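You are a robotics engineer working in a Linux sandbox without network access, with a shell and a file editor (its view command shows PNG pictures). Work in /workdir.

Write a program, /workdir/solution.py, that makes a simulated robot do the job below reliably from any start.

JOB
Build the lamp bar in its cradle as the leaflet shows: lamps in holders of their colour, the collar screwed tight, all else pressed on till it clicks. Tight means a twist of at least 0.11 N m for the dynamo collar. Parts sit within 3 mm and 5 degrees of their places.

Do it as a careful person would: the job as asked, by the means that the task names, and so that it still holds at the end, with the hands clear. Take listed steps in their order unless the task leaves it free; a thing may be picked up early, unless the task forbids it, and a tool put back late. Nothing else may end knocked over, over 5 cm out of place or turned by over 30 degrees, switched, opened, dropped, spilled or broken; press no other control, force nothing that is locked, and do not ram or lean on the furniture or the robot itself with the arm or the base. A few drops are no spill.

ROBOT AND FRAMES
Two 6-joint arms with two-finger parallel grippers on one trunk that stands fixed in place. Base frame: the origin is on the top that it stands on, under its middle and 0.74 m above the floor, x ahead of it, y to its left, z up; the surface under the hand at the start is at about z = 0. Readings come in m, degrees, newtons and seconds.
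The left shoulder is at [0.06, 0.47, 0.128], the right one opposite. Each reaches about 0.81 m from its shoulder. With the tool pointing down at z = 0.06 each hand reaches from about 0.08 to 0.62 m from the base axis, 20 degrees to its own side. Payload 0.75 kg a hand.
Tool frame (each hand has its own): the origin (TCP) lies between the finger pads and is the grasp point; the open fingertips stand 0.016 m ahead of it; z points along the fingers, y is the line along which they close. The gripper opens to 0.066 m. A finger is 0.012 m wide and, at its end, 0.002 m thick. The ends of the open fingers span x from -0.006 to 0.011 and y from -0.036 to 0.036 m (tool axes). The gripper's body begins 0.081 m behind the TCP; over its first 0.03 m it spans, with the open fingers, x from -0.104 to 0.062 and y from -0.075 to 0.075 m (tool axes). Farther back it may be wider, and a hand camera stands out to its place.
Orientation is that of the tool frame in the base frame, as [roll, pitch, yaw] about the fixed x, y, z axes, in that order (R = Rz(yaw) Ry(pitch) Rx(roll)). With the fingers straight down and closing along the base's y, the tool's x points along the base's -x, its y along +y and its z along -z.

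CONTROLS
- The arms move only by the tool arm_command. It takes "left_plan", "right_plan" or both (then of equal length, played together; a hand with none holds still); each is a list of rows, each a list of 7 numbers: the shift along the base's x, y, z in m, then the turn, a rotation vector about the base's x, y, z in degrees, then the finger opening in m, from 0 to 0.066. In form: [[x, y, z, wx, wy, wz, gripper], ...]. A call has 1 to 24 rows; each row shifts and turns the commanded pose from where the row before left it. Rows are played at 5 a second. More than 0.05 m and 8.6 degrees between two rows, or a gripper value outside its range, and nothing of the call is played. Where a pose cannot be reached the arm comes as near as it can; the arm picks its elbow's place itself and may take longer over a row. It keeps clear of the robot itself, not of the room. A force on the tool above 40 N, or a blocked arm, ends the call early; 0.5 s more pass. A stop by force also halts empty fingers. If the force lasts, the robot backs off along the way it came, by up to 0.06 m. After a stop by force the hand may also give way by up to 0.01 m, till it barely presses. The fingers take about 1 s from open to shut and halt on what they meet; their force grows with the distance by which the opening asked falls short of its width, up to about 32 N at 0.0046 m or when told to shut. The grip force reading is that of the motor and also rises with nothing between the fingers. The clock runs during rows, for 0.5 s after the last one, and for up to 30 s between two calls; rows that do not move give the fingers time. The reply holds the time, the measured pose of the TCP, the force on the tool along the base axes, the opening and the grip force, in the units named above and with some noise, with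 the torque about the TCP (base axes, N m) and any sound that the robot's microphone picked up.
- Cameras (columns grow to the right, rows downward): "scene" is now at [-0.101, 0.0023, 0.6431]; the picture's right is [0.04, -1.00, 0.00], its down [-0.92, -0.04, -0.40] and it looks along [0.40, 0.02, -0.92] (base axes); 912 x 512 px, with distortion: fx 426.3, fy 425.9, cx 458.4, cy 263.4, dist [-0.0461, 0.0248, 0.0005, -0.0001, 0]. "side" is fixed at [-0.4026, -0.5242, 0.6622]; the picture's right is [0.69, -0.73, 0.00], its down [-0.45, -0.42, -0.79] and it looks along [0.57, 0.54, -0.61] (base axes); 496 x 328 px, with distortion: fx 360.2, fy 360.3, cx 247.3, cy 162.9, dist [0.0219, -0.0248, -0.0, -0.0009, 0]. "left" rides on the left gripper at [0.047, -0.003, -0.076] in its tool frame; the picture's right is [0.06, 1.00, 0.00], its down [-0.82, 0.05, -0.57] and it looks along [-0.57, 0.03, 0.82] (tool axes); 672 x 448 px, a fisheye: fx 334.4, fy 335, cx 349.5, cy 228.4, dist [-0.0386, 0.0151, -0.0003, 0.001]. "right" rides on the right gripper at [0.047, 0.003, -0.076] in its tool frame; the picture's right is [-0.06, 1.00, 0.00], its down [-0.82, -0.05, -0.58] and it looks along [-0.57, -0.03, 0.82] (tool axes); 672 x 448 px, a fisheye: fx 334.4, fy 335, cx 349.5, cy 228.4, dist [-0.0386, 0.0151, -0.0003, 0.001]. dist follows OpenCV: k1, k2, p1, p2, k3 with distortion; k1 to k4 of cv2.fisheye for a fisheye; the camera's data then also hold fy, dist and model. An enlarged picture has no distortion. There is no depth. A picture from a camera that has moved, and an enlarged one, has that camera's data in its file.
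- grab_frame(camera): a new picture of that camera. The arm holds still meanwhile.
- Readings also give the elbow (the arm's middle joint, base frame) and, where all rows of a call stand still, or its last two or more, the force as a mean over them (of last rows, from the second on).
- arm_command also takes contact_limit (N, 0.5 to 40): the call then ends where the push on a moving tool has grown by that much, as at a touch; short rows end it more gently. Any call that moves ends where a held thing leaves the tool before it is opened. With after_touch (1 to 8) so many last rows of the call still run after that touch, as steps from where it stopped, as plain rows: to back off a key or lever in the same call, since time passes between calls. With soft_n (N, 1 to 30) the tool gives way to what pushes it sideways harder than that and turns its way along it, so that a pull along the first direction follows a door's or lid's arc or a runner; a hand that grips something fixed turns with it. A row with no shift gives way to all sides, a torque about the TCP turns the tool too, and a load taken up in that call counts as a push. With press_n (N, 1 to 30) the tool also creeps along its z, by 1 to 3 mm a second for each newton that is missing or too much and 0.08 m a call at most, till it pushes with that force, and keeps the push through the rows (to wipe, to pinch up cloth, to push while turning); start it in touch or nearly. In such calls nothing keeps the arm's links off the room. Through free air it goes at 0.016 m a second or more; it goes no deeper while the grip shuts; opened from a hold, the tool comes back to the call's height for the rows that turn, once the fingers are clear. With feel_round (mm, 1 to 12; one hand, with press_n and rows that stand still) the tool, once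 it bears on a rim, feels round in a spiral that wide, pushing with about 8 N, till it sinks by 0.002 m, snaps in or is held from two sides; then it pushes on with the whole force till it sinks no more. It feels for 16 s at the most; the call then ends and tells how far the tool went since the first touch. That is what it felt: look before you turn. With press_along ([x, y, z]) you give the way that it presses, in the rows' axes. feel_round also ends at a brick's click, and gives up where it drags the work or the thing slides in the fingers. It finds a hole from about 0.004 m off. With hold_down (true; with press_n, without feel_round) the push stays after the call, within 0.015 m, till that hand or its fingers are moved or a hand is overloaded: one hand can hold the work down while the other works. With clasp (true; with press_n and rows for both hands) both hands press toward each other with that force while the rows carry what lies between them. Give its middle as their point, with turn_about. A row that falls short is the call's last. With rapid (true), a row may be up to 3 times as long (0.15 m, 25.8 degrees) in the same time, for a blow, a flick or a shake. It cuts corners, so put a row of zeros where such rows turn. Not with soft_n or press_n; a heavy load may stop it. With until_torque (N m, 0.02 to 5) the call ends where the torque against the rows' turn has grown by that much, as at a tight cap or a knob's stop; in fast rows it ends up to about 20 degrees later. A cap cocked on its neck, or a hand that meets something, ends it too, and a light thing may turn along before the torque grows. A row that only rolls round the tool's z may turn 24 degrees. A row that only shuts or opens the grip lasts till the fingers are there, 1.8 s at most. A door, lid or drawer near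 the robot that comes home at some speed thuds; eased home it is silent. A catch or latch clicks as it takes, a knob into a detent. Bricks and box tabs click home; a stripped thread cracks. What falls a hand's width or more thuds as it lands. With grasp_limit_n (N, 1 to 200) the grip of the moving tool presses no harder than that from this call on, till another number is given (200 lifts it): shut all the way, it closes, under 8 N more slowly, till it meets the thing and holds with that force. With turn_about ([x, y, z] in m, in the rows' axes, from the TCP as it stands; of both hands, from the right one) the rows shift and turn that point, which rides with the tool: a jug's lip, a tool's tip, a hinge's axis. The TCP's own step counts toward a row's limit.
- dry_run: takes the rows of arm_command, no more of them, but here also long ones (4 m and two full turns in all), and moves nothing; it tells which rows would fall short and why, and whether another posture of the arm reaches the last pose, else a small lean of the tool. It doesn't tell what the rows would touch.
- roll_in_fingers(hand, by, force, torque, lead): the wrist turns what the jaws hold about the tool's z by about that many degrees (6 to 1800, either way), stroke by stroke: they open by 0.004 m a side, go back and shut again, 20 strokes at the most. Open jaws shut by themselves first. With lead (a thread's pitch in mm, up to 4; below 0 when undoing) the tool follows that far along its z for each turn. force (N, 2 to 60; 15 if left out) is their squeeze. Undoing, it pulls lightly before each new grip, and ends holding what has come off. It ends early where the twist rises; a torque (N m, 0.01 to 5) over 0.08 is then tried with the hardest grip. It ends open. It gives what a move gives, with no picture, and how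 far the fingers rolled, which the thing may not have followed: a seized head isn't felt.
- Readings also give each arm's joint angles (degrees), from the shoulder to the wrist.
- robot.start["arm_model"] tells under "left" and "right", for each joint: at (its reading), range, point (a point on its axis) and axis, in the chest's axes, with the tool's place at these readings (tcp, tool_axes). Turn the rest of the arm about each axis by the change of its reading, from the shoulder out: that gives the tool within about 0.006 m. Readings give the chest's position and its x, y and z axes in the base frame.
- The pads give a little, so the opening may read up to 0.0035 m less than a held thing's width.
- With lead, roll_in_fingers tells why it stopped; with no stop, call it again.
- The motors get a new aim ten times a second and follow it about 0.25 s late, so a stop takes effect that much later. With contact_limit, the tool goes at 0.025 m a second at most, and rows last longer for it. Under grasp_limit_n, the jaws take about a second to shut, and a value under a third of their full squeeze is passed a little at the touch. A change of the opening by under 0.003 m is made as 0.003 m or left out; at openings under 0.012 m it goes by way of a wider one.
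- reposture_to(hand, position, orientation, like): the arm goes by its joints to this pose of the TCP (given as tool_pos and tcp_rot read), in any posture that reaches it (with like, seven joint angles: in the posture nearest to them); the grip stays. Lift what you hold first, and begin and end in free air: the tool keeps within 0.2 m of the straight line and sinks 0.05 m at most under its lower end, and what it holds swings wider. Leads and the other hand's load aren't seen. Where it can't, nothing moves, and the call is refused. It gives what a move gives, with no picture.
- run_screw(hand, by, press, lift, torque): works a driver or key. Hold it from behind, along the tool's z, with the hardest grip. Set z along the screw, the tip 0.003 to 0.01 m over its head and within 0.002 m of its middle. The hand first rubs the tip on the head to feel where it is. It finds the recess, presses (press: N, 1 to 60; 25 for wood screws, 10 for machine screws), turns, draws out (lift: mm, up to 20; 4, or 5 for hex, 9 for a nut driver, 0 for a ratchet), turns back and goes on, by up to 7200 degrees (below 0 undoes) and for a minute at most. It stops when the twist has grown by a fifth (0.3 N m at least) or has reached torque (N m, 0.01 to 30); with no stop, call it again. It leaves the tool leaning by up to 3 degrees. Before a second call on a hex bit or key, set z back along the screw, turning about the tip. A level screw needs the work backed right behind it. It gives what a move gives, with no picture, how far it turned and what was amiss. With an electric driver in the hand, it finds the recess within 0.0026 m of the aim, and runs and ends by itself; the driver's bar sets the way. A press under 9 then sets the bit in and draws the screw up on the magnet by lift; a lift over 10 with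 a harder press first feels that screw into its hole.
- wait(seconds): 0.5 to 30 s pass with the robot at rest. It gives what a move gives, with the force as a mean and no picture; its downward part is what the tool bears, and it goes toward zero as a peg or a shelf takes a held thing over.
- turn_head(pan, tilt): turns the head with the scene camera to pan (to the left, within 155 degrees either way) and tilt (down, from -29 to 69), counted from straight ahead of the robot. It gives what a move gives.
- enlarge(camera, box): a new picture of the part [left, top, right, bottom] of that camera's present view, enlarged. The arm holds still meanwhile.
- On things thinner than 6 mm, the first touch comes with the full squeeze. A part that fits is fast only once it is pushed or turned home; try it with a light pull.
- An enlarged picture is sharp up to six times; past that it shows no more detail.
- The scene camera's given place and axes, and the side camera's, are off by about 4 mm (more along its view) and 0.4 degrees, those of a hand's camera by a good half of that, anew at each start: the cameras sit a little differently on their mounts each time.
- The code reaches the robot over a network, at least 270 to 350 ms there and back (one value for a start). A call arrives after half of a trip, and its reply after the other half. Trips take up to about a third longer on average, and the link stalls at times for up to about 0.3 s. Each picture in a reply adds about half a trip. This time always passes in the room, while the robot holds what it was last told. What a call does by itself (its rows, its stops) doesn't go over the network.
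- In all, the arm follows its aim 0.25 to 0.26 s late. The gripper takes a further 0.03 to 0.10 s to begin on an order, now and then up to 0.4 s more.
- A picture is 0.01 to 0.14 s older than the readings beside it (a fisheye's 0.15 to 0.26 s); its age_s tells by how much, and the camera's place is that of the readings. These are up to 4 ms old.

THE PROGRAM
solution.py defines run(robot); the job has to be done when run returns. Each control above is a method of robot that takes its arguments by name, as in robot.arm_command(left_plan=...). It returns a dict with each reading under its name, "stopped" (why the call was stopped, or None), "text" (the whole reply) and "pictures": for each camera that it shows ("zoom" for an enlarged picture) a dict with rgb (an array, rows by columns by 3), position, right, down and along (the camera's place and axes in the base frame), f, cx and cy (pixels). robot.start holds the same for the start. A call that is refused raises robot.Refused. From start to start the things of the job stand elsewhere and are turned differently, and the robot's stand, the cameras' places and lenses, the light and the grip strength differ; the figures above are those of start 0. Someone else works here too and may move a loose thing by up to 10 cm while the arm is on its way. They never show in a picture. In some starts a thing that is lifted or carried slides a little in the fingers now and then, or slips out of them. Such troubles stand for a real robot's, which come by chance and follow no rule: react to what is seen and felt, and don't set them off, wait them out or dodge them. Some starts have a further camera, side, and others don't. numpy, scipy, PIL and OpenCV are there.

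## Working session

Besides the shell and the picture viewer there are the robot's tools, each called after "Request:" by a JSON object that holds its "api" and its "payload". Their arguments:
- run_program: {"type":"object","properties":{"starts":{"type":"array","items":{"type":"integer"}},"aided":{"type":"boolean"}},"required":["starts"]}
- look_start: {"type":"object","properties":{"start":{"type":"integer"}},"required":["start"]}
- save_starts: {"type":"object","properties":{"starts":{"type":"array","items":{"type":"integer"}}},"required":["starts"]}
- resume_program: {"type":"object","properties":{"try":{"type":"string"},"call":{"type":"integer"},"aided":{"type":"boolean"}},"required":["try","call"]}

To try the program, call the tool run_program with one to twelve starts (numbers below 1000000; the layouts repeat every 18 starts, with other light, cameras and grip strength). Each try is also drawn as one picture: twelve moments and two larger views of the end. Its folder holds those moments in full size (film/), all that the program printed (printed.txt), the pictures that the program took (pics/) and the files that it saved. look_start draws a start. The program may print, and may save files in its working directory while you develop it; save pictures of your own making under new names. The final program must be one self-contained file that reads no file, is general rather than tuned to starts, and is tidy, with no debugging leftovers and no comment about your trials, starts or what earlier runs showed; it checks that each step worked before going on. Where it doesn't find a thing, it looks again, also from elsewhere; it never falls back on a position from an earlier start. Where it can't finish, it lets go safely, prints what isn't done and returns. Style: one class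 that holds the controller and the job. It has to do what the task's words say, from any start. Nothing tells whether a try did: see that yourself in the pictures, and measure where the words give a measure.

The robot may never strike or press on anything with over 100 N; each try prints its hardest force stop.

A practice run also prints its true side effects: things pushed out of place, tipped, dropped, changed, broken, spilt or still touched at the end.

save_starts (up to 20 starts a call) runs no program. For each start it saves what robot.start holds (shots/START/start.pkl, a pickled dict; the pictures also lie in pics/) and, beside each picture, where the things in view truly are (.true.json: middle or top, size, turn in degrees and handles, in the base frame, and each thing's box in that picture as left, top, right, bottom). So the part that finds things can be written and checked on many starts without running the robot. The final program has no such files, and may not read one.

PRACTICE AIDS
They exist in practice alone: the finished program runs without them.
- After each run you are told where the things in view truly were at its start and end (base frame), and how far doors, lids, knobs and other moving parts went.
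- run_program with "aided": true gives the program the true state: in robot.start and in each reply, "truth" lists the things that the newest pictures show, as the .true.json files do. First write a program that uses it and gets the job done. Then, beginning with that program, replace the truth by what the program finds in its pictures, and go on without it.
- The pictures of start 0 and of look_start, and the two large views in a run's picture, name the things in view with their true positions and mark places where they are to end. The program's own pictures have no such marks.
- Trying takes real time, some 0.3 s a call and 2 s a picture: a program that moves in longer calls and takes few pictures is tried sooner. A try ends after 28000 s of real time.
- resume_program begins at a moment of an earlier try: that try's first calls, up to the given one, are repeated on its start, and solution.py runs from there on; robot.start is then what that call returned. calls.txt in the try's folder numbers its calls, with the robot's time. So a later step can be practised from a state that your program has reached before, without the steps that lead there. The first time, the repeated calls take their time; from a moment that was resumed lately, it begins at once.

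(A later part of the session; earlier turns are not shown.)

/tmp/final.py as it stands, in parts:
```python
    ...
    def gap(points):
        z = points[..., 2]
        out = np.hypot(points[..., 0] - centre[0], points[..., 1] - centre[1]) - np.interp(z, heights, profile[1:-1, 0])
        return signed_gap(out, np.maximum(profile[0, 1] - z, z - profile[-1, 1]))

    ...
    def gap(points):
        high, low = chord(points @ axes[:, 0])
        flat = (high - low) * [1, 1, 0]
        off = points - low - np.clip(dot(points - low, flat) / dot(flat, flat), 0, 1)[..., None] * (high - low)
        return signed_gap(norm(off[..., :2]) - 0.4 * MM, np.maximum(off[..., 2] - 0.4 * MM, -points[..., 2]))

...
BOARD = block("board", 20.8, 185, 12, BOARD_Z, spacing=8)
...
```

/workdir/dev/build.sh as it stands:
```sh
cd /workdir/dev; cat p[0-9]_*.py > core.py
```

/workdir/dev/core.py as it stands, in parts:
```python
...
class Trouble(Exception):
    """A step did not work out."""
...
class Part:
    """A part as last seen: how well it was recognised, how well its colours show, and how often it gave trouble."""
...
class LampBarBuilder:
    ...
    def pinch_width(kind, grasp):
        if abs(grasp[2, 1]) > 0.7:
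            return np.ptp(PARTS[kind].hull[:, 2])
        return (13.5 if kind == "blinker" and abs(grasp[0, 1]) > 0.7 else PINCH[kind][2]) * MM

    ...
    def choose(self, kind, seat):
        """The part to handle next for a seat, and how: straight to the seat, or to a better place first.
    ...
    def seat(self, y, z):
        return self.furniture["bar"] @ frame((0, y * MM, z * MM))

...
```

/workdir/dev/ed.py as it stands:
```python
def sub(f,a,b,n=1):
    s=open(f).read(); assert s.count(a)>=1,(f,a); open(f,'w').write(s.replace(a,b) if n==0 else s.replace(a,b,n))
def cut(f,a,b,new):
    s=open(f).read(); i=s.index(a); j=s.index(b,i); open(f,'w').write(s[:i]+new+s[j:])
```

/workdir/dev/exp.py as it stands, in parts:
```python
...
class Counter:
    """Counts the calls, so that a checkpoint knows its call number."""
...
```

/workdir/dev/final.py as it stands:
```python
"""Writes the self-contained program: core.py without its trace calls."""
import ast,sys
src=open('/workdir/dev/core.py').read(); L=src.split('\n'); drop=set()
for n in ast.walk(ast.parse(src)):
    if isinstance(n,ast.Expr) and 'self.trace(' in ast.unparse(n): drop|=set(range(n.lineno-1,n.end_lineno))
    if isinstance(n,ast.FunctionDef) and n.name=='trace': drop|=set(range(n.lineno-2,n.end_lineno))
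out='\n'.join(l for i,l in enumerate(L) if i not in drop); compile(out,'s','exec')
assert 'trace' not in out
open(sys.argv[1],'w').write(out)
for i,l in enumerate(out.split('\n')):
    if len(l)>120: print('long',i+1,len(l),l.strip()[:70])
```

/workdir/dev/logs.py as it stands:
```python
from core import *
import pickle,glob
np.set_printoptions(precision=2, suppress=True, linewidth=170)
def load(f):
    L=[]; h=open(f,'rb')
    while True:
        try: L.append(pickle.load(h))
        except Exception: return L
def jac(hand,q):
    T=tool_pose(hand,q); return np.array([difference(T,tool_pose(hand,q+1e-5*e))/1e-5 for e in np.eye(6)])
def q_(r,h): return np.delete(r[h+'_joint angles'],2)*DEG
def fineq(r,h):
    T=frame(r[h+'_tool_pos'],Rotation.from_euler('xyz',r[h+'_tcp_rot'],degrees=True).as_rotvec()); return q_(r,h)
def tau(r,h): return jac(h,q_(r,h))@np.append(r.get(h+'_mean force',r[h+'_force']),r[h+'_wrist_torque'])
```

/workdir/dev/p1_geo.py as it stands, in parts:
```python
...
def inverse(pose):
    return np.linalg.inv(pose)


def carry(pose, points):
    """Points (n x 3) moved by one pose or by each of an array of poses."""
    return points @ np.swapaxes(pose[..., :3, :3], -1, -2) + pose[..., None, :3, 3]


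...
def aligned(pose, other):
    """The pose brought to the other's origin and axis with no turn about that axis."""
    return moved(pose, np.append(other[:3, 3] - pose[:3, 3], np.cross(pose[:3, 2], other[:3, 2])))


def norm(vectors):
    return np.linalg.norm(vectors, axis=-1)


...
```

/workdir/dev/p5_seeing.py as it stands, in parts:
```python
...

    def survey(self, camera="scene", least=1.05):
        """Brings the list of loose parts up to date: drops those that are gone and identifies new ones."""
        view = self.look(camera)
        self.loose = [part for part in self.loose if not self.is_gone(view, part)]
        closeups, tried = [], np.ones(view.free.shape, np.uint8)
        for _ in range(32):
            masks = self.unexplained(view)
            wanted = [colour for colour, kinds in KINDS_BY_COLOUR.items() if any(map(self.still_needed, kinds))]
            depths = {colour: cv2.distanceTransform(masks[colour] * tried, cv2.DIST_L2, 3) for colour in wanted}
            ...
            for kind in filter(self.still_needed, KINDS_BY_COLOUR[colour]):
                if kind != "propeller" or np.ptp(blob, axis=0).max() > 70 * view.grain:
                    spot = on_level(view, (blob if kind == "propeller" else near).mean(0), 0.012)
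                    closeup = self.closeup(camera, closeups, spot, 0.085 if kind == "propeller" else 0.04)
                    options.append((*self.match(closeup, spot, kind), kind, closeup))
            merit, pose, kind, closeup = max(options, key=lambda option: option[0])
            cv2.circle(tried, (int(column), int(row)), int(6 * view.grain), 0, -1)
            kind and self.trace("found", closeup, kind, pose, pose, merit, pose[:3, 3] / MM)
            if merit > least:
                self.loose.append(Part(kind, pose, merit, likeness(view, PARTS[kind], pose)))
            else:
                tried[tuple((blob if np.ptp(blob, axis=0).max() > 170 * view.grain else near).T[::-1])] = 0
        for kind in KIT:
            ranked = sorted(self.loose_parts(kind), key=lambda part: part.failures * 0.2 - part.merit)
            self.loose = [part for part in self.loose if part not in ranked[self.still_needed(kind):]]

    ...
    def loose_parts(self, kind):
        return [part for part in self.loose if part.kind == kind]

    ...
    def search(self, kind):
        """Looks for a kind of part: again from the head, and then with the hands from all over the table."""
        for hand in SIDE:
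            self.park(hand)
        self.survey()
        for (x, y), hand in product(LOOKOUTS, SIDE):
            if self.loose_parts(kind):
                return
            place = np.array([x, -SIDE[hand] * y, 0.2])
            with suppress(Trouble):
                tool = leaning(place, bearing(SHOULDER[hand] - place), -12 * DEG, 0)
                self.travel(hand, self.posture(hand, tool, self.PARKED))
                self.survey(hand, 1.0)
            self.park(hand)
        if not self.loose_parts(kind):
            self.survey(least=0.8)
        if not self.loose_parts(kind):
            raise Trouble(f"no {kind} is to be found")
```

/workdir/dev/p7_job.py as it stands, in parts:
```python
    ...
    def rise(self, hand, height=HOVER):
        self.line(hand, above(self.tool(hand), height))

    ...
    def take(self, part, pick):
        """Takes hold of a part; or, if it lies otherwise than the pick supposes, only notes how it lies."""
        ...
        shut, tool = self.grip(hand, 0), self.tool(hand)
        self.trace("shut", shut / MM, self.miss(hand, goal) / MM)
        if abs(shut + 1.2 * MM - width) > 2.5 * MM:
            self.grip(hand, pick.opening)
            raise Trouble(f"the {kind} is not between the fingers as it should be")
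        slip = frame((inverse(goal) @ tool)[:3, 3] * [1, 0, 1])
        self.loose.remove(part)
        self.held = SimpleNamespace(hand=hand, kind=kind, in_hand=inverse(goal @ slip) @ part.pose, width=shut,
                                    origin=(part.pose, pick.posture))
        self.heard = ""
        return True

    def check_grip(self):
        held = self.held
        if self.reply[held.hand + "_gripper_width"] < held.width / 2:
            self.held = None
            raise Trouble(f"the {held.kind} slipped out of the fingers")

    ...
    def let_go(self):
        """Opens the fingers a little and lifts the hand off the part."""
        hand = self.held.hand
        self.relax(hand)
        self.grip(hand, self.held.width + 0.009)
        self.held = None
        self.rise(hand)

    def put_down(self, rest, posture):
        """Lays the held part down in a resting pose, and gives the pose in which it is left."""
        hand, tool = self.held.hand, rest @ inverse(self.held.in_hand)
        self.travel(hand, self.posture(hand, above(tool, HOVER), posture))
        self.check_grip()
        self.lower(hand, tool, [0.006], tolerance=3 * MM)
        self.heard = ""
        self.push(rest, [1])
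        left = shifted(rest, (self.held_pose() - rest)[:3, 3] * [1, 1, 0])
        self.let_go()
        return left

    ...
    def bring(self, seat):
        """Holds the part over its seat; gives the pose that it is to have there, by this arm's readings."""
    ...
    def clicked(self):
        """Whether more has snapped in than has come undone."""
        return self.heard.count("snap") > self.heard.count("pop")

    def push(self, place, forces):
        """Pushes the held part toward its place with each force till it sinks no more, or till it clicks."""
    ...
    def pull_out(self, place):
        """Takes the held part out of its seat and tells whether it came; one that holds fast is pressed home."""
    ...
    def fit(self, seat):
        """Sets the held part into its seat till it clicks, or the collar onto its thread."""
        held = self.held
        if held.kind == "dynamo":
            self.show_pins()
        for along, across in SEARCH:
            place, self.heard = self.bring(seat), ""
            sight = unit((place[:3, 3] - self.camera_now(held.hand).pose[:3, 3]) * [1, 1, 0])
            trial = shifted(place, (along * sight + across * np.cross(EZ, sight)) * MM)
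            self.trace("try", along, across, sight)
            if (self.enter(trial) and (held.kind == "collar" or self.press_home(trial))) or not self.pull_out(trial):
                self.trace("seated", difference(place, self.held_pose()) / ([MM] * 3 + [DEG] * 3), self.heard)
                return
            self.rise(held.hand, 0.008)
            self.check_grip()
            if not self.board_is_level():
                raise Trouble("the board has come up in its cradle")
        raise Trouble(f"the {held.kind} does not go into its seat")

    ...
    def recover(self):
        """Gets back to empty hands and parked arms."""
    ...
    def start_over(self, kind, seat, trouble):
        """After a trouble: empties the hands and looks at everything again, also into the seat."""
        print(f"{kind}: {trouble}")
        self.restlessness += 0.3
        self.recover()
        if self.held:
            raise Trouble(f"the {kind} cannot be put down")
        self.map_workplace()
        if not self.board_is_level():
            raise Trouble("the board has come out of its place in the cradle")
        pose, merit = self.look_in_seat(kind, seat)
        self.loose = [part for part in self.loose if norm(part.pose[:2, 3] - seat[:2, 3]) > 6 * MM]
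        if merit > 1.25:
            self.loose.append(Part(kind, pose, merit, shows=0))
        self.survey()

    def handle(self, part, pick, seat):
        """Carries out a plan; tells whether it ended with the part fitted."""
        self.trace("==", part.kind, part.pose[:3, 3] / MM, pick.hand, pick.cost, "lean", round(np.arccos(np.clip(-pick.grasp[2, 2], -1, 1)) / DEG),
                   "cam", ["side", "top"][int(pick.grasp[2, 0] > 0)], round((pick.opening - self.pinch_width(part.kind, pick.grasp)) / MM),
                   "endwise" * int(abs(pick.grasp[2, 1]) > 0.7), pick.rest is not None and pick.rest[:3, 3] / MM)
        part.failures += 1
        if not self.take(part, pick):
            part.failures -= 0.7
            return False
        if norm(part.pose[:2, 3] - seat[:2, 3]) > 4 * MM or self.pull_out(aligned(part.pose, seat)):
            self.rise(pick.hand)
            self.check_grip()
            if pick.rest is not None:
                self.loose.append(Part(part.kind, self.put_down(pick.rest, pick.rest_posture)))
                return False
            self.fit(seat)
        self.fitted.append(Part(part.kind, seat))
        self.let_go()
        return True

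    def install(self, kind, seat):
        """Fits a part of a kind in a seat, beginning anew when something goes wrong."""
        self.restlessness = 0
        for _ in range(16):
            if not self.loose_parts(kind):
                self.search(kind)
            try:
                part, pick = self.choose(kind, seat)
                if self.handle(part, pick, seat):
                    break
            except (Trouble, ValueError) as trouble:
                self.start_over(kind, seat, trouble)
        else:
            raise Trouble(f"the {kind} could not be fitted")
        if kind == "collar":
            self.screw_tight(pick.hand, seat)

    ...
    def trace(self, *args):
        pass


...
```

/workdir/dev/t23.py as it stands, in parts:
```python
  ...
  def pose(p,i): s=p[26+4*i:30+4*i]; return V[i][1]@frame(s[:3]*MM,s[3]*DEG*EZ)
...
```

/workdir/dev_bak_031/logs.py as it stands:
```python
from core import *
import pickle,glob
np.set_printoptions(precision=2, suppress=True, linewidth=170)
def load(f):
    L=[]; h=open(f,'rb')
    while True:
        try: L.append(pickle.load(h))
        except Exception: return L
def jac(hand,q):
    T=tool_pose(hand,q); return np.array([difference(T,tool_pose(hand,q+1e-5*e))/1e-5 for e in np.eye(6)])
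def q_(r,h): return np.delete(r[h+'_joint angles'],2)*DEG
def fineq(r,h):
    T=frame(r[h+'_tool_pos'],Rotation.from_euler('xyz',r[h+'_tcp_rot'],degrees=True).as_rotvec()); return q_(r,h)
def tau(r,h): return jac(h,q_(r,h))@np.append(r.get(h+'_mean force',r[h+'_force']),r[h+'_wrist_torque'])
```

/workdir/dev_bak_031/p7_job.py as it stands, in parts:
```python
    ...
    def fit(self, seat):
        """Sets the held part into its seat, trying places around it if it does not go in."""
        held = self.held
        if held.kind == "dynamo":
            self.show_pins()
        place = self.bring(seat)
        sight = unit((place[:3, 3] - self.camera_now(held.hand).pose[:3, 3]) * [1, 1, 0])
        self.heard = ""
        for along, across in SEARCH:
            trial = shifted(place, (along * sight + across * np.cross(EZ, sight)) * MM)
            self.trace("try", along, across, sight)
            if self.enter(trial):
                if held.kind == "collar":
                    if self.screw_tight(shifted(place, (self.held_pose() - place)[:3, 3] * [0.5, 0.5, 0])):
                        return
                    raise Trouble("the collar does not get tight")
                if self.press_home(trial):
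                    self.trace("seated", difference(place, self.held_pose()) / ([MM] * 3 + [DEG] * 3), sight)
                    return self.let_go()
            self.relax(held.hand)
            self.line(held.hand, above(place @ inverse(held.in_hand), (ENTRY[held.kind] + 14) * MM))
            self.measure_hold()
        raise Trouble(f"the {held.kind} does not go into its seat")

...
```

```bash
cd /workdir/runs; grep -B7 -A8 "no clear way" 039_start8/trace.txt | cut -c1-160; grep -E " == " 039_start8/trace.txt | cut -c1-130 | head -40
```

```text
  #144 found scene lens [0. 0. 0. 0. 0. 0.] 0.84 [ 105.22 -102.35   37.62]
  #145 found scene lens [0. 0. 0. 0. 0. 0.] 0.78 [107.48  71.96  38.88]
  1457 == lens [123.6 221.9  12.5] left 2.581 lean 135 cam top 16  [ -74.4 -107.4   12.3]
  #146 sight left lens [-0.5  0.1  0.4 -0.1  0.1  0.4] 1.48
  1493 lower 12.0 [-0.4 -1.   0.1] [0.8 0.4 3.7]
  1494 down [-0.7  1.   0.3] [0.2 0.6 2.7]
  1497 shut 23.3 [-2.   1.6  0.4]
lens: no clear way for the arm
  1511 lower 6.0 [-1.7  0.4  0.3] [0.8 0.  2.2]
  1512 bear 1 14.386 [-0.2  1.2 -1.6  0.5  0.2 -0.2] [ 0.  -0.3  2.3] 23.3 
  1513 bear 1 12.322 [ 0.3 -1.3  1.5 -0.4  0.1  0.1] [-0.1  4.3 12.8] 23.3 
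  1514 bear 1 12.305 [ 0.4 -1.5  1.5 -0.4  0.2  0.2] [1.9 0.6 7.4] 23.3 
  1523 board [30.5 12.5 17.  17.5 13. ]
  #147 inseat scene lens [ 0.5  0.6  2.5  5.5 -4.6  0. ] 0.34
  #148 found scene lens [0. 0. 0. 0. 0. 0.] 1.49 [124.4  220.36  12.37]
  #149 found scene lens [0. 0. 0. 0. 0. 0.] 1.02 [125.11  37.98  33.25]
  168 == red lamp [194.3   7.2   7. ] right 3.24 lean 105 cam side 16  [ -17.9 -172.1    7. ]
  207 == dynamo [187.1 -38.1  12.1] right 2.336 lean 60 cam side 9  False
  260 == collar [ 192.1 -169.3    3.8] right 0.607 lean 0 cam side 16  False
  488 == blinker [ 206.  -255.4    6.7] right 1.968 lean 60 cam side 16  False
  526 == yellow lamp [280.6 314.6   7. ] left 1.225 lean 60 cam side 16  False
  568 == green lamp [ 40.9 201.9   7. ] left 1.265 lean 60 cam side 16  False
  607 == red lamp [172.7 199.2   7. ] left 2.801 lean 105 cam top 16  [ 14.9 193.6   7. ]
  651 == red lamp [ 14.2 192.9   7. ] left 1.464 lean 60 cam side 16  False
  664 == red lamp [ 15.8 190.3   6.9] left 1.798 lean 52 cam side 16  False
  715 == red lamp [-67.1 154.7   7. ] left 1.955 lean 60 cam side 16  False
  775 == yellow lamp [ 69.9 284.2   7. ] left 5.302 lean 90 cam top 16  [ 23.3 -92.5   7. ]
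  818 == yellow lamp [ 21.9 191.6   7.1] left 4.995 lean 90 cam side 9  [ 15.2 -93.4   7. ]
  884 == yellow lamp [ 16.1 -95.    7. ] right 1.581 lean 60 cam side 16  False
  926 == green lamp [ 314.3 -133.9    7. ] right 2.806 lean 90 cam side 16  [  43.6 -172.7    7. ]
  962 == green lamp [  43.2 -172.8    7. ] right 1.413 lean 60 cam side 16  False
  999 == red lamp [ -17.3 -171.2    7. ] right 1.565 lean 60 cam side 16  False
  1076 == red lamp [ 116.2 -298.7    7. ] right 3.09 lean 60 cam side 16  [ -58.4 -112.     7. ]
  1123 == red lamp [ -57.5 -111.     7. ] right 1.717 lean 52 cam side 16  False
  1170 == lens [341.7 119.7  12.3] left 1.017 lean 52 cam side 16  False
  1226 == lens [312.2 217.4  17.7] left 0.826 lean 60 cam side 16  False
  1271 == lens [247.1 352.   12.1] left 1.806 lean 60 cam side 9  False
  1316 == lens [249.6 351.9  12.2] left 1.884 lean 60 cam side 9  False
  1379 == lens [250.2 356.   12.1] left 1.825 lean 60 cam side 9  False
  1445 == lens [329.5  12.9  12.4] right 1.837 lean 52 cam top 16  False
  1457 == lens [123.6 221.9  12.5] left 2.581 lean 135 cam top 16  [ -74.4 -107.4   12.3]
  1523 == lens [319.9 178.2  12.4] left 2.591 lean 105 cam side 16  [  27.6 -102.5   12.3]
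  1592 == lens [  30.3 -104.2   12.3] right 1.101 lean 45 cam side 16  False
  1646 == lens [124.4 220.4  12.4] left 2.104 lean 105 cam side 16  [  27.6 -102.5   12.3]
  1693 == lens [  29.  -102.2   12.3] right 0.866 lean 60 cam side 16  False
  1751 == lens [329.5  12.9  12.4] right 1.773 lean 52 cam top 16  False
  1788 == propeller [ 269.9 -434.6   -0.2] right 1.423 lean 45 cam top 16  False
  1841 == cap [327.9 -38.3   8.9] right 1.77 lean 60 cam side 16  False
  1854 == cap [327.8 -37.6   9.2] right 1.637 lean 60 cam side 16  False
```

```bash
cd /workdir/dev; export OMP_NUM_THREADS=1; python - <<'EOF'
from an import *
import collections
for d in sorted(glob.glob('/workdir/runs/03[259]_*')):
    L=load(d+'/log.pkl'); c=collections.Counter(); odd=[]; fmax=0
    for e in L:
        h=e[4].partition('heard:')[2].split('|')[0].strip()
        if h:
            c[h]+=1
            if h!='snap': odd.append((e[0],e[3].get('clock'),h,e[5][2]))
        for s in SIDE:
            if s+'_force' in e[3]: fmax=max(fmax,norm(np.array(e[3][s+'_force'])))
    print(d[-12:],dict(c),odd,round(fmax))
EOF
```

```text
s/032_start0 {'snap': 15, 'pop': 1} [(666, 1490.9, 'pop', 'propeller')] 38
s/032_start3 {'snap': 16} [] 27
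s/032_start4 {'snap': 16} [] 36
s/032_start5 {'snap': 16} [] 34
s/035_start1 {'snap': 7, 'thud': 1} [(390, 967.3, 'thud', 'red lamp')] 27
s/035_start2 {'snap': 17, 'pop': 1} [(761, 1654.0, 'pop', 'cap')] 23
s/035_start6 {'snap': 5} [] 18
s/035_start7 {'snap': 7} [] 19
/039_start10 {'snap': 16} [] 25
/039_start11 {'snap': 16} [] 26
s/039_start8 {'snap': 16} [] 33
s/039_start9 {'snap': 17, 'pop': 1} [(727, 1598.5, 'pop', 'cap')] 27
```

```bash
cd /workdir/runs; awk '/CHECKPOINT s16/,/ZZZ/' 039_start9/trace.txt | cut -c1-150 | head -60;  awk '/CHECKPOINT s16/,/ZZZ/' 035_start2/trace.txt | cut -c1-150 | grep -A30 " try " | head -30
```

```text
CHECKPOINT s16 667
  cpu 267
  1480 == cap [428.6  49.    9. ] left 3.609 lean 52 cam top 16  [ 161.5 -108.5    9. ]
  #114 sight left cap [ 0.9  0.   0.7  0.  -0.   0.2] 1.71
  1507 lower 12.0 [-0.6 -2.8  1.9] [ 0.5 -1.2  2.3]
  1508 lower 12.0 [-0.3 -1.8 -3.1] [-2.5  4.9  0.8]
  1509 lower 12.0 [-1.3  3.  -2.1] [-0.2  1.   2. ]
  1510 lower 12.0 [ 0.8 -1.7  2.6] [ 0.5 -0.2  1. ]
  1511 down [ 1.2 -0.5  0.2] [ 0.3 -0.4  3. ]
  1514 shut 16.8 [ 1.  -0.6  0. ]
  1521 lower 6.0 [-0.2  0.4 -2.3] [-0.7 -1.7  1.9]
  1522 bear 1 13.233 [-0.1  1.  -1.6  0.3 -0.2 -0.1] [ 0.3 -1.4  1.8] 16.8 
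  1523 bear 1 8.264 [ 0.9  1.2 -1.   0.2 -0.2 -0. ] [-0.6  0.1  3.8] 16.8 
  1525 bear 1 8.382 [ 0.7 -0.4  1.4  0.1 -0.1 -0.1] [-1.2  6.5  4.3] 16.8 
  1529 == cap [ 162.2 -108.9    9. ] right 1.435 lean 60 cam side 16  False
  #115 sight right cap [-0.7 -0.1  0.4  0.1  0.   0.3] 1.84
  1541 lower 12.0 [-0.5 -0.6 -1. ] [0.6 0.7 2. ]
  1542 down [-1.4  0.1  0.6] [-0.2  0.5  1.8]
  1545 shut 17.0 [-1.4  0.7  0.5]
  1546 bring 0.46 [ 58.2  18.7 110.7 -83.1 -29.5  63.4]
  #116 seat [ 1.59 -0.66 -0.6  -0.41  0.31  0.02] 0.28
  #117 seat [-0.31 -0.2   0.01 -0.   -0.    0.4 ] 0.35
  #118 hold right cap [-0.2  1.6  0.3 -1.  -0.2  0. ] [-0.03 -0.    0.  ]
  1555 try 0 0 [ 0.  1. -0.]
  1561 lower 13.0 [-2.9  0.2 -0.8] [0.2 1.3 2.4]
  1562 lower 13.0 [-0.2  0.8  0.8] [1.1 0.4 2. ]
  1564 bear 1 94.21 [-0.2  1.4  1.6  0.3 -0.  -0.2] [0.4 1.6 6.1] 16.8 
  1565 bear 1 93.82 [-0.3  1.5  3.6  0.4 -0.1 -0. ] [1.  2.4 3.7] 16.8 
  1566 bear 4 92.325 [-0.5  2.   2.5  0.7 -0.   0.2] [1.6 5.8 7.8] 16.8 
  1567 bear 8 92.083 [-0.6  2.1  3.8  0.5  0.2 -0.2] [ 0.9  6.1 12. ] 16.8 
  1571 withdraw 12.54 [0.1 0.2 4.6] 0.0
  1573 withdraw 17.691 [-0.2  0.   5.2] 0.0
  1575 board [35.3 10.8 14.9 13.9 15.2]
  1575 bring 0.451 [ 57.8  18.7 111.5 -80.1 -30.5  60.4]
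  #120 seat [ 1.84 -1.3  -0.4  -0.43  1.36  0.96] 0.21
  #121 seat [-0.38 -0.1  -0.31 -0.   -0.01  0.43] 0.37
  #122 hold right cap [  0.   -1.7   0.1 -13.3   0.3   0.1] [ 0.29 -0.   -0.  ]
  1584 bring 0.453 [ 50.9  27.6 107.3 -77.9 -55.6  46.9]
  #124 seat [ 1.36  0.83 -2.2   0.55 -0.47  0.95] 0.15
  #125 seat [-0.48 -0.23  0.14 -0.01 -0.    0.39] 0.35
  #126 hold right cap [-0.7  1.3  0.2 -0.   0.2  0. ] [-0.5  -0.14 -0.  ]
  1591 try 0 0 [-0.2  1.  -0. ]
  1596 lower 13.0 [ 0.1 -0.2  0.7] [0.4 0.8 2.2]
  1597 bear 1 92.543 [-0.7 -0.8 -2.3 -0.3  0.2  0. ] [0.8 0.7 1.9] 16.8 
  1598 bear 1 87.886 [ 0.3 -0.6 -0.7 -0.1  0.   0.1] [-0.4 -1.1  0.9] 16.8  pop
  1600 bear 1 84.913 [ 0.2 -0.3  1.   0.2  0.  -0.3] [1.4 1.1 3.4] 16.8  pop snap
  1601 bear 1 84.833 [0.4 0.1 1.8 0.1 0.  0. ] [-3.1 -3.6  4. ] 16.8  pop snap
  1602 bear 7 84.363 [ 0.7  0.7  1.4  0.5 -0.1 -0. ] [-0.1 -1.4 11.4] 16.8  pop snap
  1604 bear 12 84.391 [ 0.5  0.4  1.4  0.  -0.1 -0.1] [ 2.7  4.7 10.9] 16.8  pop snap
  1605 bear 17 83.362 [ 0.1  0.2  0.4  0.1 -0.4  0.1] [ 1.4  1.9 20.1] 16.8  pop snap snap
  1605 seated [ 0.1  0.2 -1.6  0.1 -0.4  0.1]  pop snap snap
The lamp bar is built.
  1644 try 0 0 [-0.2  1.  -0. ]
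  1649 lower 13.0 [-0.4 -0.1 -1.7] [0.6 1.6 2.9]
  1650 bear 1 93.972 [ 0.7 -0.2 -2.  -0.2 -0.1 -0.1] [1.  0.8 2.4] 16.7 
  1652 bear 1 87.765 [-1.1 -1.  -2.2 -0.2  0.1 -0.1] [-0.5  0.8  1.6] 16.7 
  1653 bear 1 85.596 [-0.1  0.1  1.8  0.2 -0.2  0.3] [-5.  -5.1  2.9] 16.7 
  1654 bear 1 85.294 [ 0.7  0.4  3.5  0.8 -0.1 -0.1] [ 1.2 -1.   6.4] 16.7  pop
  1655 bear 7 84.878 [-0.1  0.2  3.1  0.6  0.1  0.1] [-1.  -3.9 13.4] 16.7  pop
  1656 bear 12 84.824 [-0.2  0.   3.1  0.5  0.   0.1] [ 0.  -2.2 15.9] 16.7  pop snap
  1658 bear 17 84.101 [-0.3 -0.1  2.4  0.4 -0.1  0.1] [-0.6 -3.  20.2] 16.7  pop snap snap
  1658 seated [-0.3 -0.1  0.4  0.4 -0.1  0.1] [-0.2  1.  -0. ]
The lamp bar is built.
```

```bash
cd /workdir/runs; awk '/CHECKPOINT s02/,/CHECKPOINT s03/' 039_start11/trace.txt | cut -c1-130 | grep -v withdraw | head -44; grep -h " seat " 039*/trace.txt | awk 'NR%2==1{print $NF}' | sort -n | tr '\n' ' '
```

```text
CHECKPOINT s02 149
  cpu 65
  541 == blinker [ 275.9 -256.8    6.8] right 2.875 lean 60 cam side 16  False
  #28 sight right blinker [ 1.5  1.1  0.3  0.  -0.   0.2] 1.85
  552 lower 12.0 [-0.8 -0.6  0.2] [1.5 0.4 2.3]
  553 down [-1.1 -1.  -0.5] [1.5 0.1 2.4]
  556 shut 16.8 [-1.1 -1.1  0.2]
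  557 bring 2.105 [ 87.   35.4  93.8 114.1 -70.  -62. ]
  #29 seat [-0.83  1.58 -0.9   0.21 -0.65  0.52] 0.52
  #30 seat [-0.23 -0.29  0.05 -0.   -0.    0.17] 0.42
  #31 hold right blinker [ 2.1  0.5 -0.8  0.  -1.8 -0. ] [0. 0. 0.]
  566 try 0 0 [ 1.  0. -0.]
  572 lower 8.0 [-0.6  0.6  1. ] [ 0.1 -4.   1.9]
  573 lower 8.0 [0.1 0.  1.1] [-0.5  0.7 -0.4]
  574 bear 1 25.15 [ 0.3  0.8  1.2  0.2 -0.2  0. ] [-0.7 -2.3  3.5] 16.8 
  575 bear 1 25.105 [ 0.5  1.2  4.   0.3 -0.5  0.2] [-0.8  2.4  6.7] 16.8 
  576 bear 4 25.001 [ 0.5  1.2  3.9  0.4 -0.6  0.2] [-1.7 -1.3  9.9] 16.8 
  584 board [46.2 16.8 15.4  9.7 15.4]
  584 bring 2.051 [ 86.8  34.5  93.9 115.9 -69.2 -63.4]
  #33 seat [-0.95  1.72 -0.71  0.15 -0.47  0.52] 0.49
  #34 seat [-0.07 -0.45  0.17  0.   -0.    0.18] 0.41
  #35 hold right blinker [ 0.   0.5  0.3 -0.3 -0.  -0.2] [0. 0. 0.]
  588 try 0 0 [ 1.  0. -0.]
  593 lower 8.0 [-0.6 -0.5 -2. ] [-0.3 -5.2  2.2]
  594 bear 1 27.261 [ 0.3 -0.7 -1.5 -0.1 -0.1  0.1] [1.  0.8 2.5] 16.8 
  596 bear 1 25.458 [ 0.9  0.6  2.2  0.1 -0.4  0.3] [ 0.  -5.2  3.7] 16.8 
  597 bear 4 25.224 [ 0.9  1.8  3.8  0.4 -0.5  0.1] [-0.6 -5.4  9.3] 16.8 
  604 board [46.  14.3 16.2 11.7 14.2]
  604 bring 2.049 [ 86.8  34.3  94.3 115.6 -68.8 -63. ]
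  #37 seat [-0.97  1.89 -0.83  0.15 -0.42  0.51] 0.51
  #38 seat [-0.12 -0.12  0.03  0.   -0.    0.16] 0.4
  #39 hold right blinker [ 0.  -0.5 -0.2  0.1  0.   0.2] [0. 0. 0.]
  608 try 1.8 0 [ 1.  0. -0.]
  613 lower 8.0 [-0.5 -1.  -0.2] [-1.3 -5.2  1.1]
  614 lower 8.0 [-1.4  0.7  0.9] [1.1 1.4 1.2]
  615 lower 8.0 [1.4 1.2 1.8] [ 0.6 -2.7 -1.9]
  616 lower 8.0 [ 0.4 -0.4 -0.6] [-0.5  2.8 -2.8]
  618 bear 1 25.093 [-0.5 -0.5 -0.7  0.1  0.3 -0.3] [-0.6 -0.5  3.2] 16.8 
  619 bear 1 21.899 [ 0.7  0.6  0.8  0.3 -0.2 -0.2] [-0.6 -0.2  3. ] 16.8 
  620 bear 1 21.707 [ 1.1  0.7  2.5  0.2 -0.4  0.1] [ 0.8 -2.5  5.5] 16.8 
  621 bear 7 21.492 [ 0.7  0.9  2.3  0.1 -0.4  0.2] [ 0.6  0.3 12.3] 16.8 
  622 bear 12 20.68 [ 0.6  0.6  1.5  0.  -0.3  0.2] [ 0.6  3.3 15.4] 16.8  snap
  622 seated [ 2.4  0.7 -0.5  0.  -0.3  0.2]  snap
CHECKPOINT s03 211
0.11 0.15 0.16 0.17 0.19 0.21 0.23 0.24 0.25 0.26 0.28 0.33 0.34 0.35 0.35 0.35 0.37 0.37 0.38 0.38 0.39 0.39 0.39 0.4 0.4 0.4 0.4 0.4 0.4 0.41 0.41 0.41 0.41 0.42 0.42 0.42 0.42 0.43 0.43 0.43 0.43 0.44 0.44 0.44 0.45 0.45 0.45 0.45 0.45 0.46 0.47 0.47 0.47 0.47 0.48 0.48 0.49 0.49 0.49 0.49 0.5 0.51 0.52 0.52 0.52 0.53 0.53 0.54 0.55 0.55 0.55 0.55 0.56 0.57 0.58 0.58 0.6 0.61 0.62 0.63 0.63 0.64 0.64 0.67 
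```

View /workdir/runs/039_start11/t0.png

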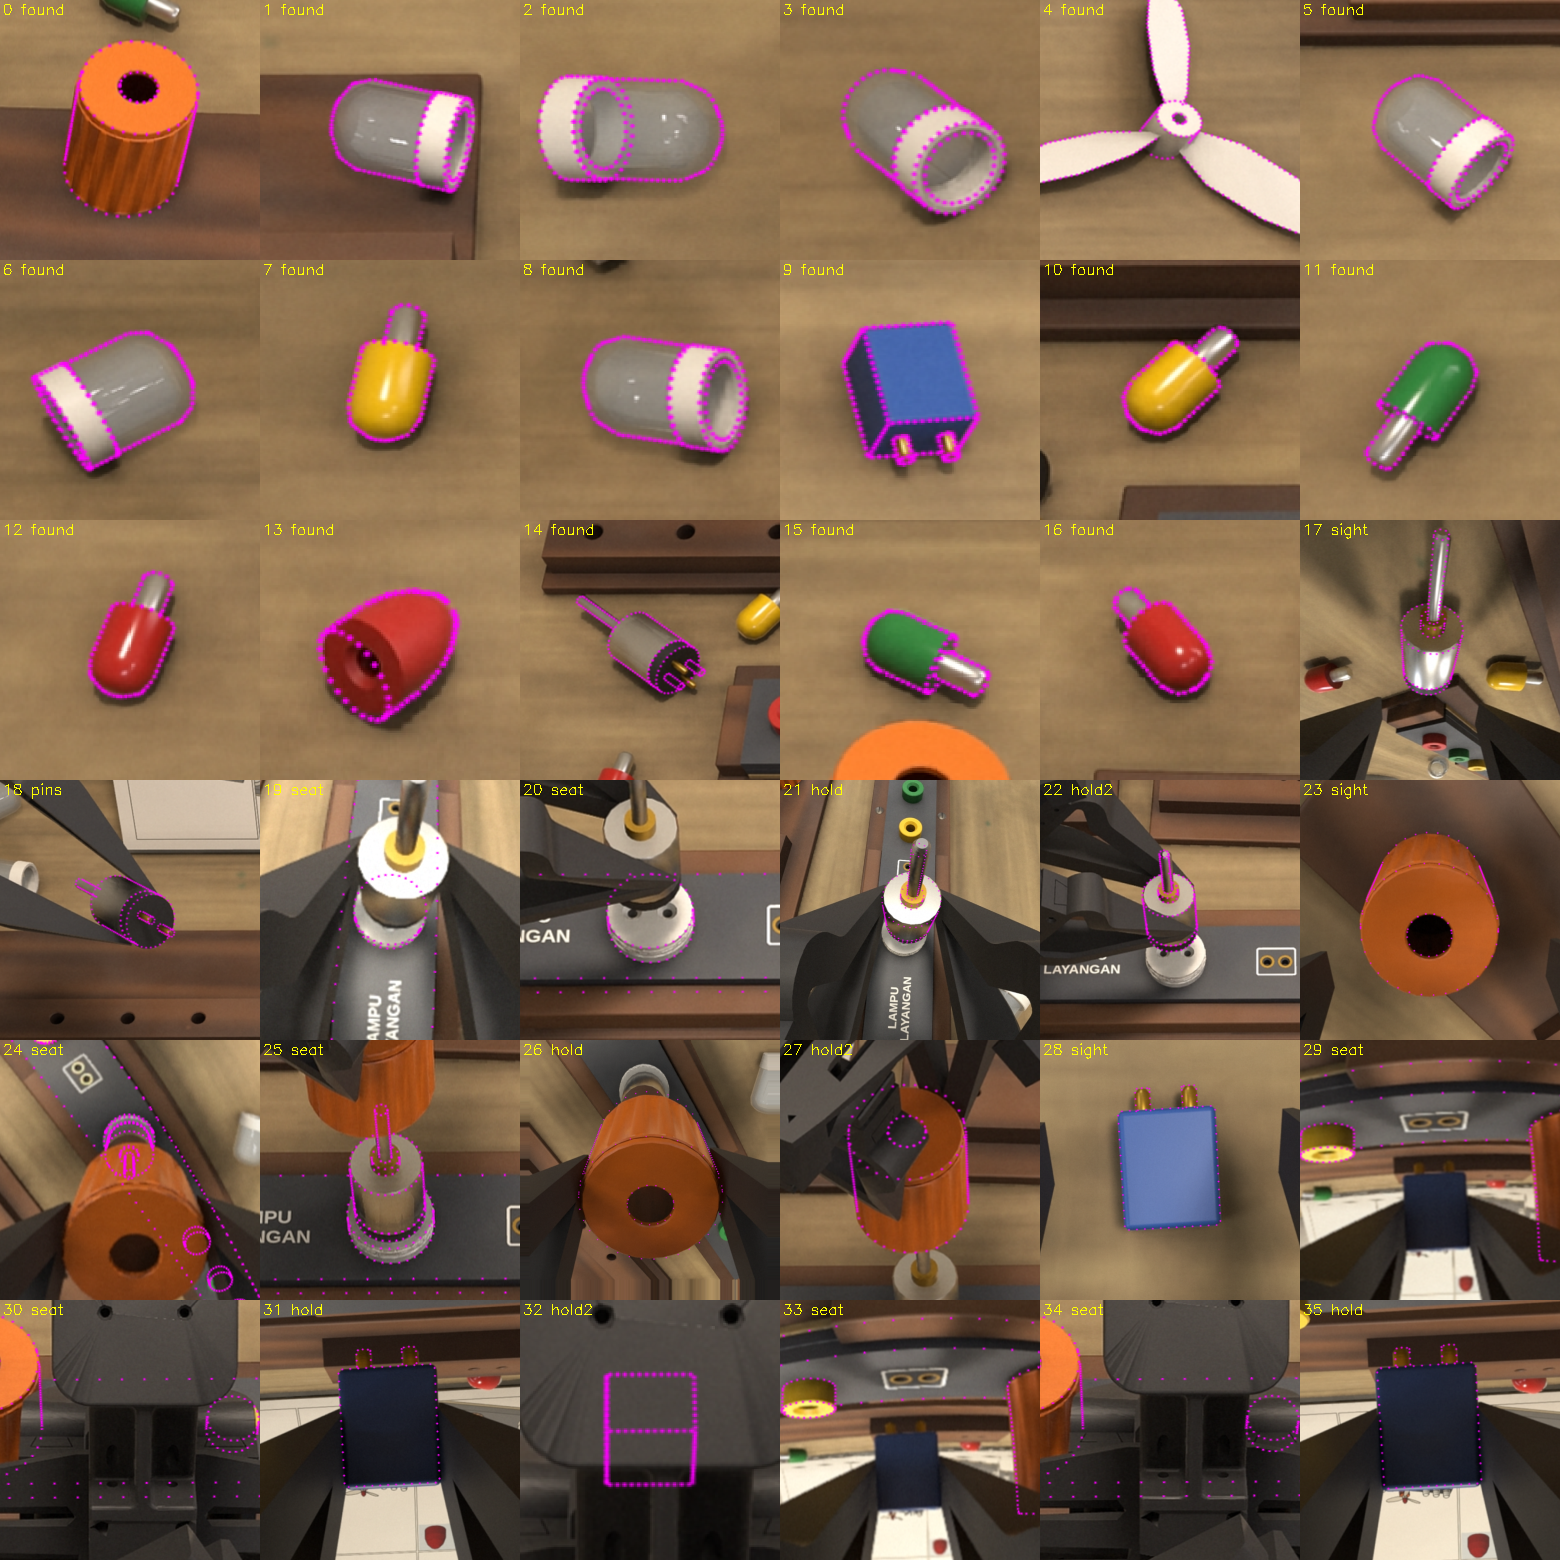

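```bash
cd /workdir/dev; export OMP_NUM_THREADS=1; python - <<'EOF'
from ed import *
sub('p7_job.py','''                                    origin=(part.pose, pick.posture))
        self.heard = ""
''','''                                    origin=(part.pose, pick.posture))
''')
sub('p7_job.py','''        self.heard = ""
        self.push(rest, [1])''','''        self.push(rest, [1])''')
sub('p7_job.py','''            place, self.heard = self.bring(seat), ""
''','''            place = self.bring(seat)
''')
sub('p7_job.py','"""Whether more has snapped in than has come undone."""','"""Whether, since the last part was fitted, more has snapped in than has come undone."""')
sub('p7_job.py','''        print(f"{kind}: {trouble}")
        self.restlessness += 0.3
        self.recover()
''','''        print(f"{kind}: {trouble}")
        self.restlessness += 0.3
        if self.clicked():
            self.leave_fitted(kind, seat)
        self.recover()
''')
sub('p7_job.py','''        self.loose = [part for part in self.loose if norm(part.pose[:2, 3] - seat[:2, 3]) > 6 * MM]
        if merit > 1.25:
''','''        self.loose = [part for part in self.loose if norm(part.pose[:2, 3] - seat[:2, 3]) > 6 * MM]
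        if merit > 1.25 and not self.is_fitted(seat):
''')
cut('p7_job.py','    def handle(self, part, pick, seat):','        if kind == "collar":\n            self.screw_tight','''    def is_fitted(self, seat):
        return any(np.allclose(part.pose, seat) for part in self.fitted)

    def leave_fitted(self, kind, seat):
        self.fitted.append(Part(kind, seat))
        self.heard = ""
        if self.held:
            self.let_go()

    def handle(self, part, pick, seat):
        """Carries out a plan: takes a part, and either fits it or puts it down in a better place."""
        self.trace("==", part.kind, part.pose[:3, 3] / MM, pick.hand, pick.cost, "lean", round(np.arccos(np.clip(-pick.grasp[2, 2], -1, 1)) / DEG),
                   "cam", ["side", "top"][int(pick.grasp[2, 0] > 0)], round((pick.opening - self.pinch_width(part.kind, pick.grasp)) / MM),
                   "endwise" * int(abs(pick.grasp[2, 1]) > 0.7), pick.rest is not None and pick.rest[:3, 3] / MM)
        part.failures += 1
        if not self.take(part, pick):
            part.failures -= 0.7
            return
        if norm(part.pose[:2, 3] - seat[:2, 3]) > 4 * MM or self.pull_out(aligned(part.pose, seat)):
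            self.rise(pick.hand)
            self.check_grip()
            if pick.rest is not None:
                self.loose.append(Part(part.kind, self.put_down(pick.rest, pick.rest_posture)))
                return
            self.fit(seat)
        self.leave_fitted(part.kind, seat)

    def install(self, kind, seat):
        """Fits a part of a kind in a seat, beginning anew when something goes wrong."""
        self.restlessness = 0
        for _ in range(16):
            if not self.loose_parts(kind):
                self.search(kind)
            try:
                part, pick = self.choose(kind, seat)
                self.handle(part, pick, seat)
            except (Trouble, ValueError) as trouble:
                self.start_over(kind, seat, trouble)
            if self.is_fitted(seat):
                break
        else:
            raise Trouble(f"the {kind} could not be fitted")
''')
sub('p5_seeing.py','''            if merit > least:
''','''            if kind and merit > least + 0.2 * (BOARD.gap(carry(inverse(self.furniture["bar"]), pose[None, :3, 3])) < 0.025):
''')
EOF
grep -n "BOARD.gap" p5_seeing.py; sed -n '/def install/,/def clear_the_way/p' p7_job.py
```

```text
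307:            if kind and merit > least + 0.2 * (BOARD.gap(carry(inverse(self.furniture["bar"]), pose[None, :3, 3])) < 0.025):
    def install(self, kind, seat):
        """Fits a part of a kind in a seat, beginning anew when something goes wrong."""
        self.restlessness = 0
        for _ in range(16):
            if not self.loose_parts(kind):
                self.search(kind)
            try:
                part, pick = self.choose(kind, seat)
                self.handle(part, pick, seat)
            except (Trouble, ValueError) as trouble:
                self.start_over(kind, seat, trouble)
            if self.is_fitted(seat):
                break
        else:
            raise Trouble(f"the {kind} could not be fitted")
        if kind == "collar":
            self.screw_tight(pick.hand, seat)

    def clear_the_way(self):
```

```bash
cd /workdir/runs; cat 03[259]*/trace.txt | grep " found " | sed -E 's/.*found (scene|left|right) ([a-z ]+) \[.*\] ([0-9.]+) \[(.*)\]/\2|\3|\4/' | awk -F'|' '{split($3,a," "); k=$1; sub(/.* lamp/,"lamp",k); print k, $2, (a[3]>28?"high":"")}' | sort -k1,1 -k2,2n | awk '{if($1!=p){printf "\n%s:",$1;p=$1;n=0} if($2<1.45) printf " %s%s",$2,($3?"h":"")}'; echo; cat 03[259]*/trace.txt | grep " sight " | awk '{print $NF, $4}' | sort -n | head -20 | tr '\n' ';'
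```

```text
blinker: 1.4
cap:
collar: 1.42
dynamo: 0.76h 0.79h 0.81h 0.94h 0.99h 1.24 1.24 1.25 1.26 1.3 1.31 1.32 1.34 1.37 1.38 1.39 1.39 1.4
lamp:
lens: 0.7h 0.71h 0.72h 0.72h 0.73h 0.74h 0.75h 0.76h 0.76h 0.77h 0.77h 0.77h 0.78h 0.78h 0.78h 0.79h 0.8h 0.81h 0.82h 0.82h 0.84h 0.85h 0.9h 0.92h 0.96h 0.96h 0.96h 0.96h 0.97h 0.99h 0.99h 1.0h 1.0h 1.01h 1.01h 1.01h 1.01h 1.01h 1.02h 1.02h 1.02h 1.02h 1.04h 1.06h 1.28 1.28 1.31 1.31 1.33 1.35 1.35 1.35 1.35 1.35 1.36 1.36 1.36 1.36 1.38 1.39 1.39 1.39 1.4 1.41 1.41 1.41 1.41 1.42 1.42 1.42 1.42 1.42 1.43 1.43 1.44 1.44 1.44 1.44
lens::
propeller:
0.07 lens;0.09 blinker;0.6 lens;0.76 cap;1.07 lens;1.09 dynamo;1.1 lens;1.12 dynamo;1.14 lens;1.15 dynamo;1.16 dynamo;1.16 dynamo;1.22 dynamo;1.23 dynamo;1.23 lens;1.25 lens;1.26 lens;1.27 dynamo;1.28 lens;1.28 lens;
```

```bash
cd /workdir/dev; export OMP_NUM_THREADS=1; python - <<'EOF'
from ed import *
sub('p5_seeing.py','''            if kind and merit > least + 0.2 * (BOARD.gap(carry(inverse(self.furniture["bar"]), pose[None, :3, 3])) < 0.025):
''','''            if merit > least:
''')
sub('p5_seeing.py','least=1.05','least=1.15')
sub('p5_seeing.py','self.survey(least=0.8)','self.survey(least=0.9)')
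EOF
sh build.sh; cat t8.py | head -40; python final.py /tmp/sol.py; wc /tmp/sol.py
```

```text
from fake import *
import sys
np.set_printoptions(precision=1,suppress=True,linewidth=170)
def builder(n):
    F=Fake(n); b=LampBarBuilder(F); b.furniture,b.leaflet,L=pickle.load(open(f'lay{n}.pkl','rb')); b.wide['scene']=make_view(F.wide)
    b.loose=[Part(p.kind,p.pose,p.merit) for p in L if p.merit>1.05]; return b
if __name__=='__main__':
  for n in map(int,sys.argv[1:]):
    b=builder(n); t=time.time(); out=[]
    def handle(part,pick,seat):
        ex=round((pick.opening-b.pinch_width(part.kind,pick.grasp))/MM)
        out.append('%s%s%s%s%s%.1f'%(part.kind[:3],pick.hand[0].upper(),'m' if pick.rest is not None else 'st'[int(pick.grasp[2,0]>0.1)],'E'*int(abs(pick.grasp[2,1])>.7),{16:'',9:"'",5:'"'}[ex],pick.cost)); b.loose.remove(part)
        if pick.rest is not None: b.loose.append(Part(part.kind,pick.rest)); return False
        b.fitted.append(Part(part.kind,seat)); return True
    b.handle=handle; b.clear_the_way(); out.append('|')
    for k,y,z in sum(STEPS,[]):
        try:
            for i in range(4):
                if handle(*b.choose(k,b.seat(y,z)),b.seat(y,z)): break
            else: out.append('LOOP')
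        except Trouble as e: out.append('FAIL '+k); print([p.pose[:3,2:].T*1000 for p in b.loose_parts(k)])
    print(n,'%ds'%(time.time()-t),' '.join(out),flush=True)
  2047  13566 110705 /tmp/sol.py
```

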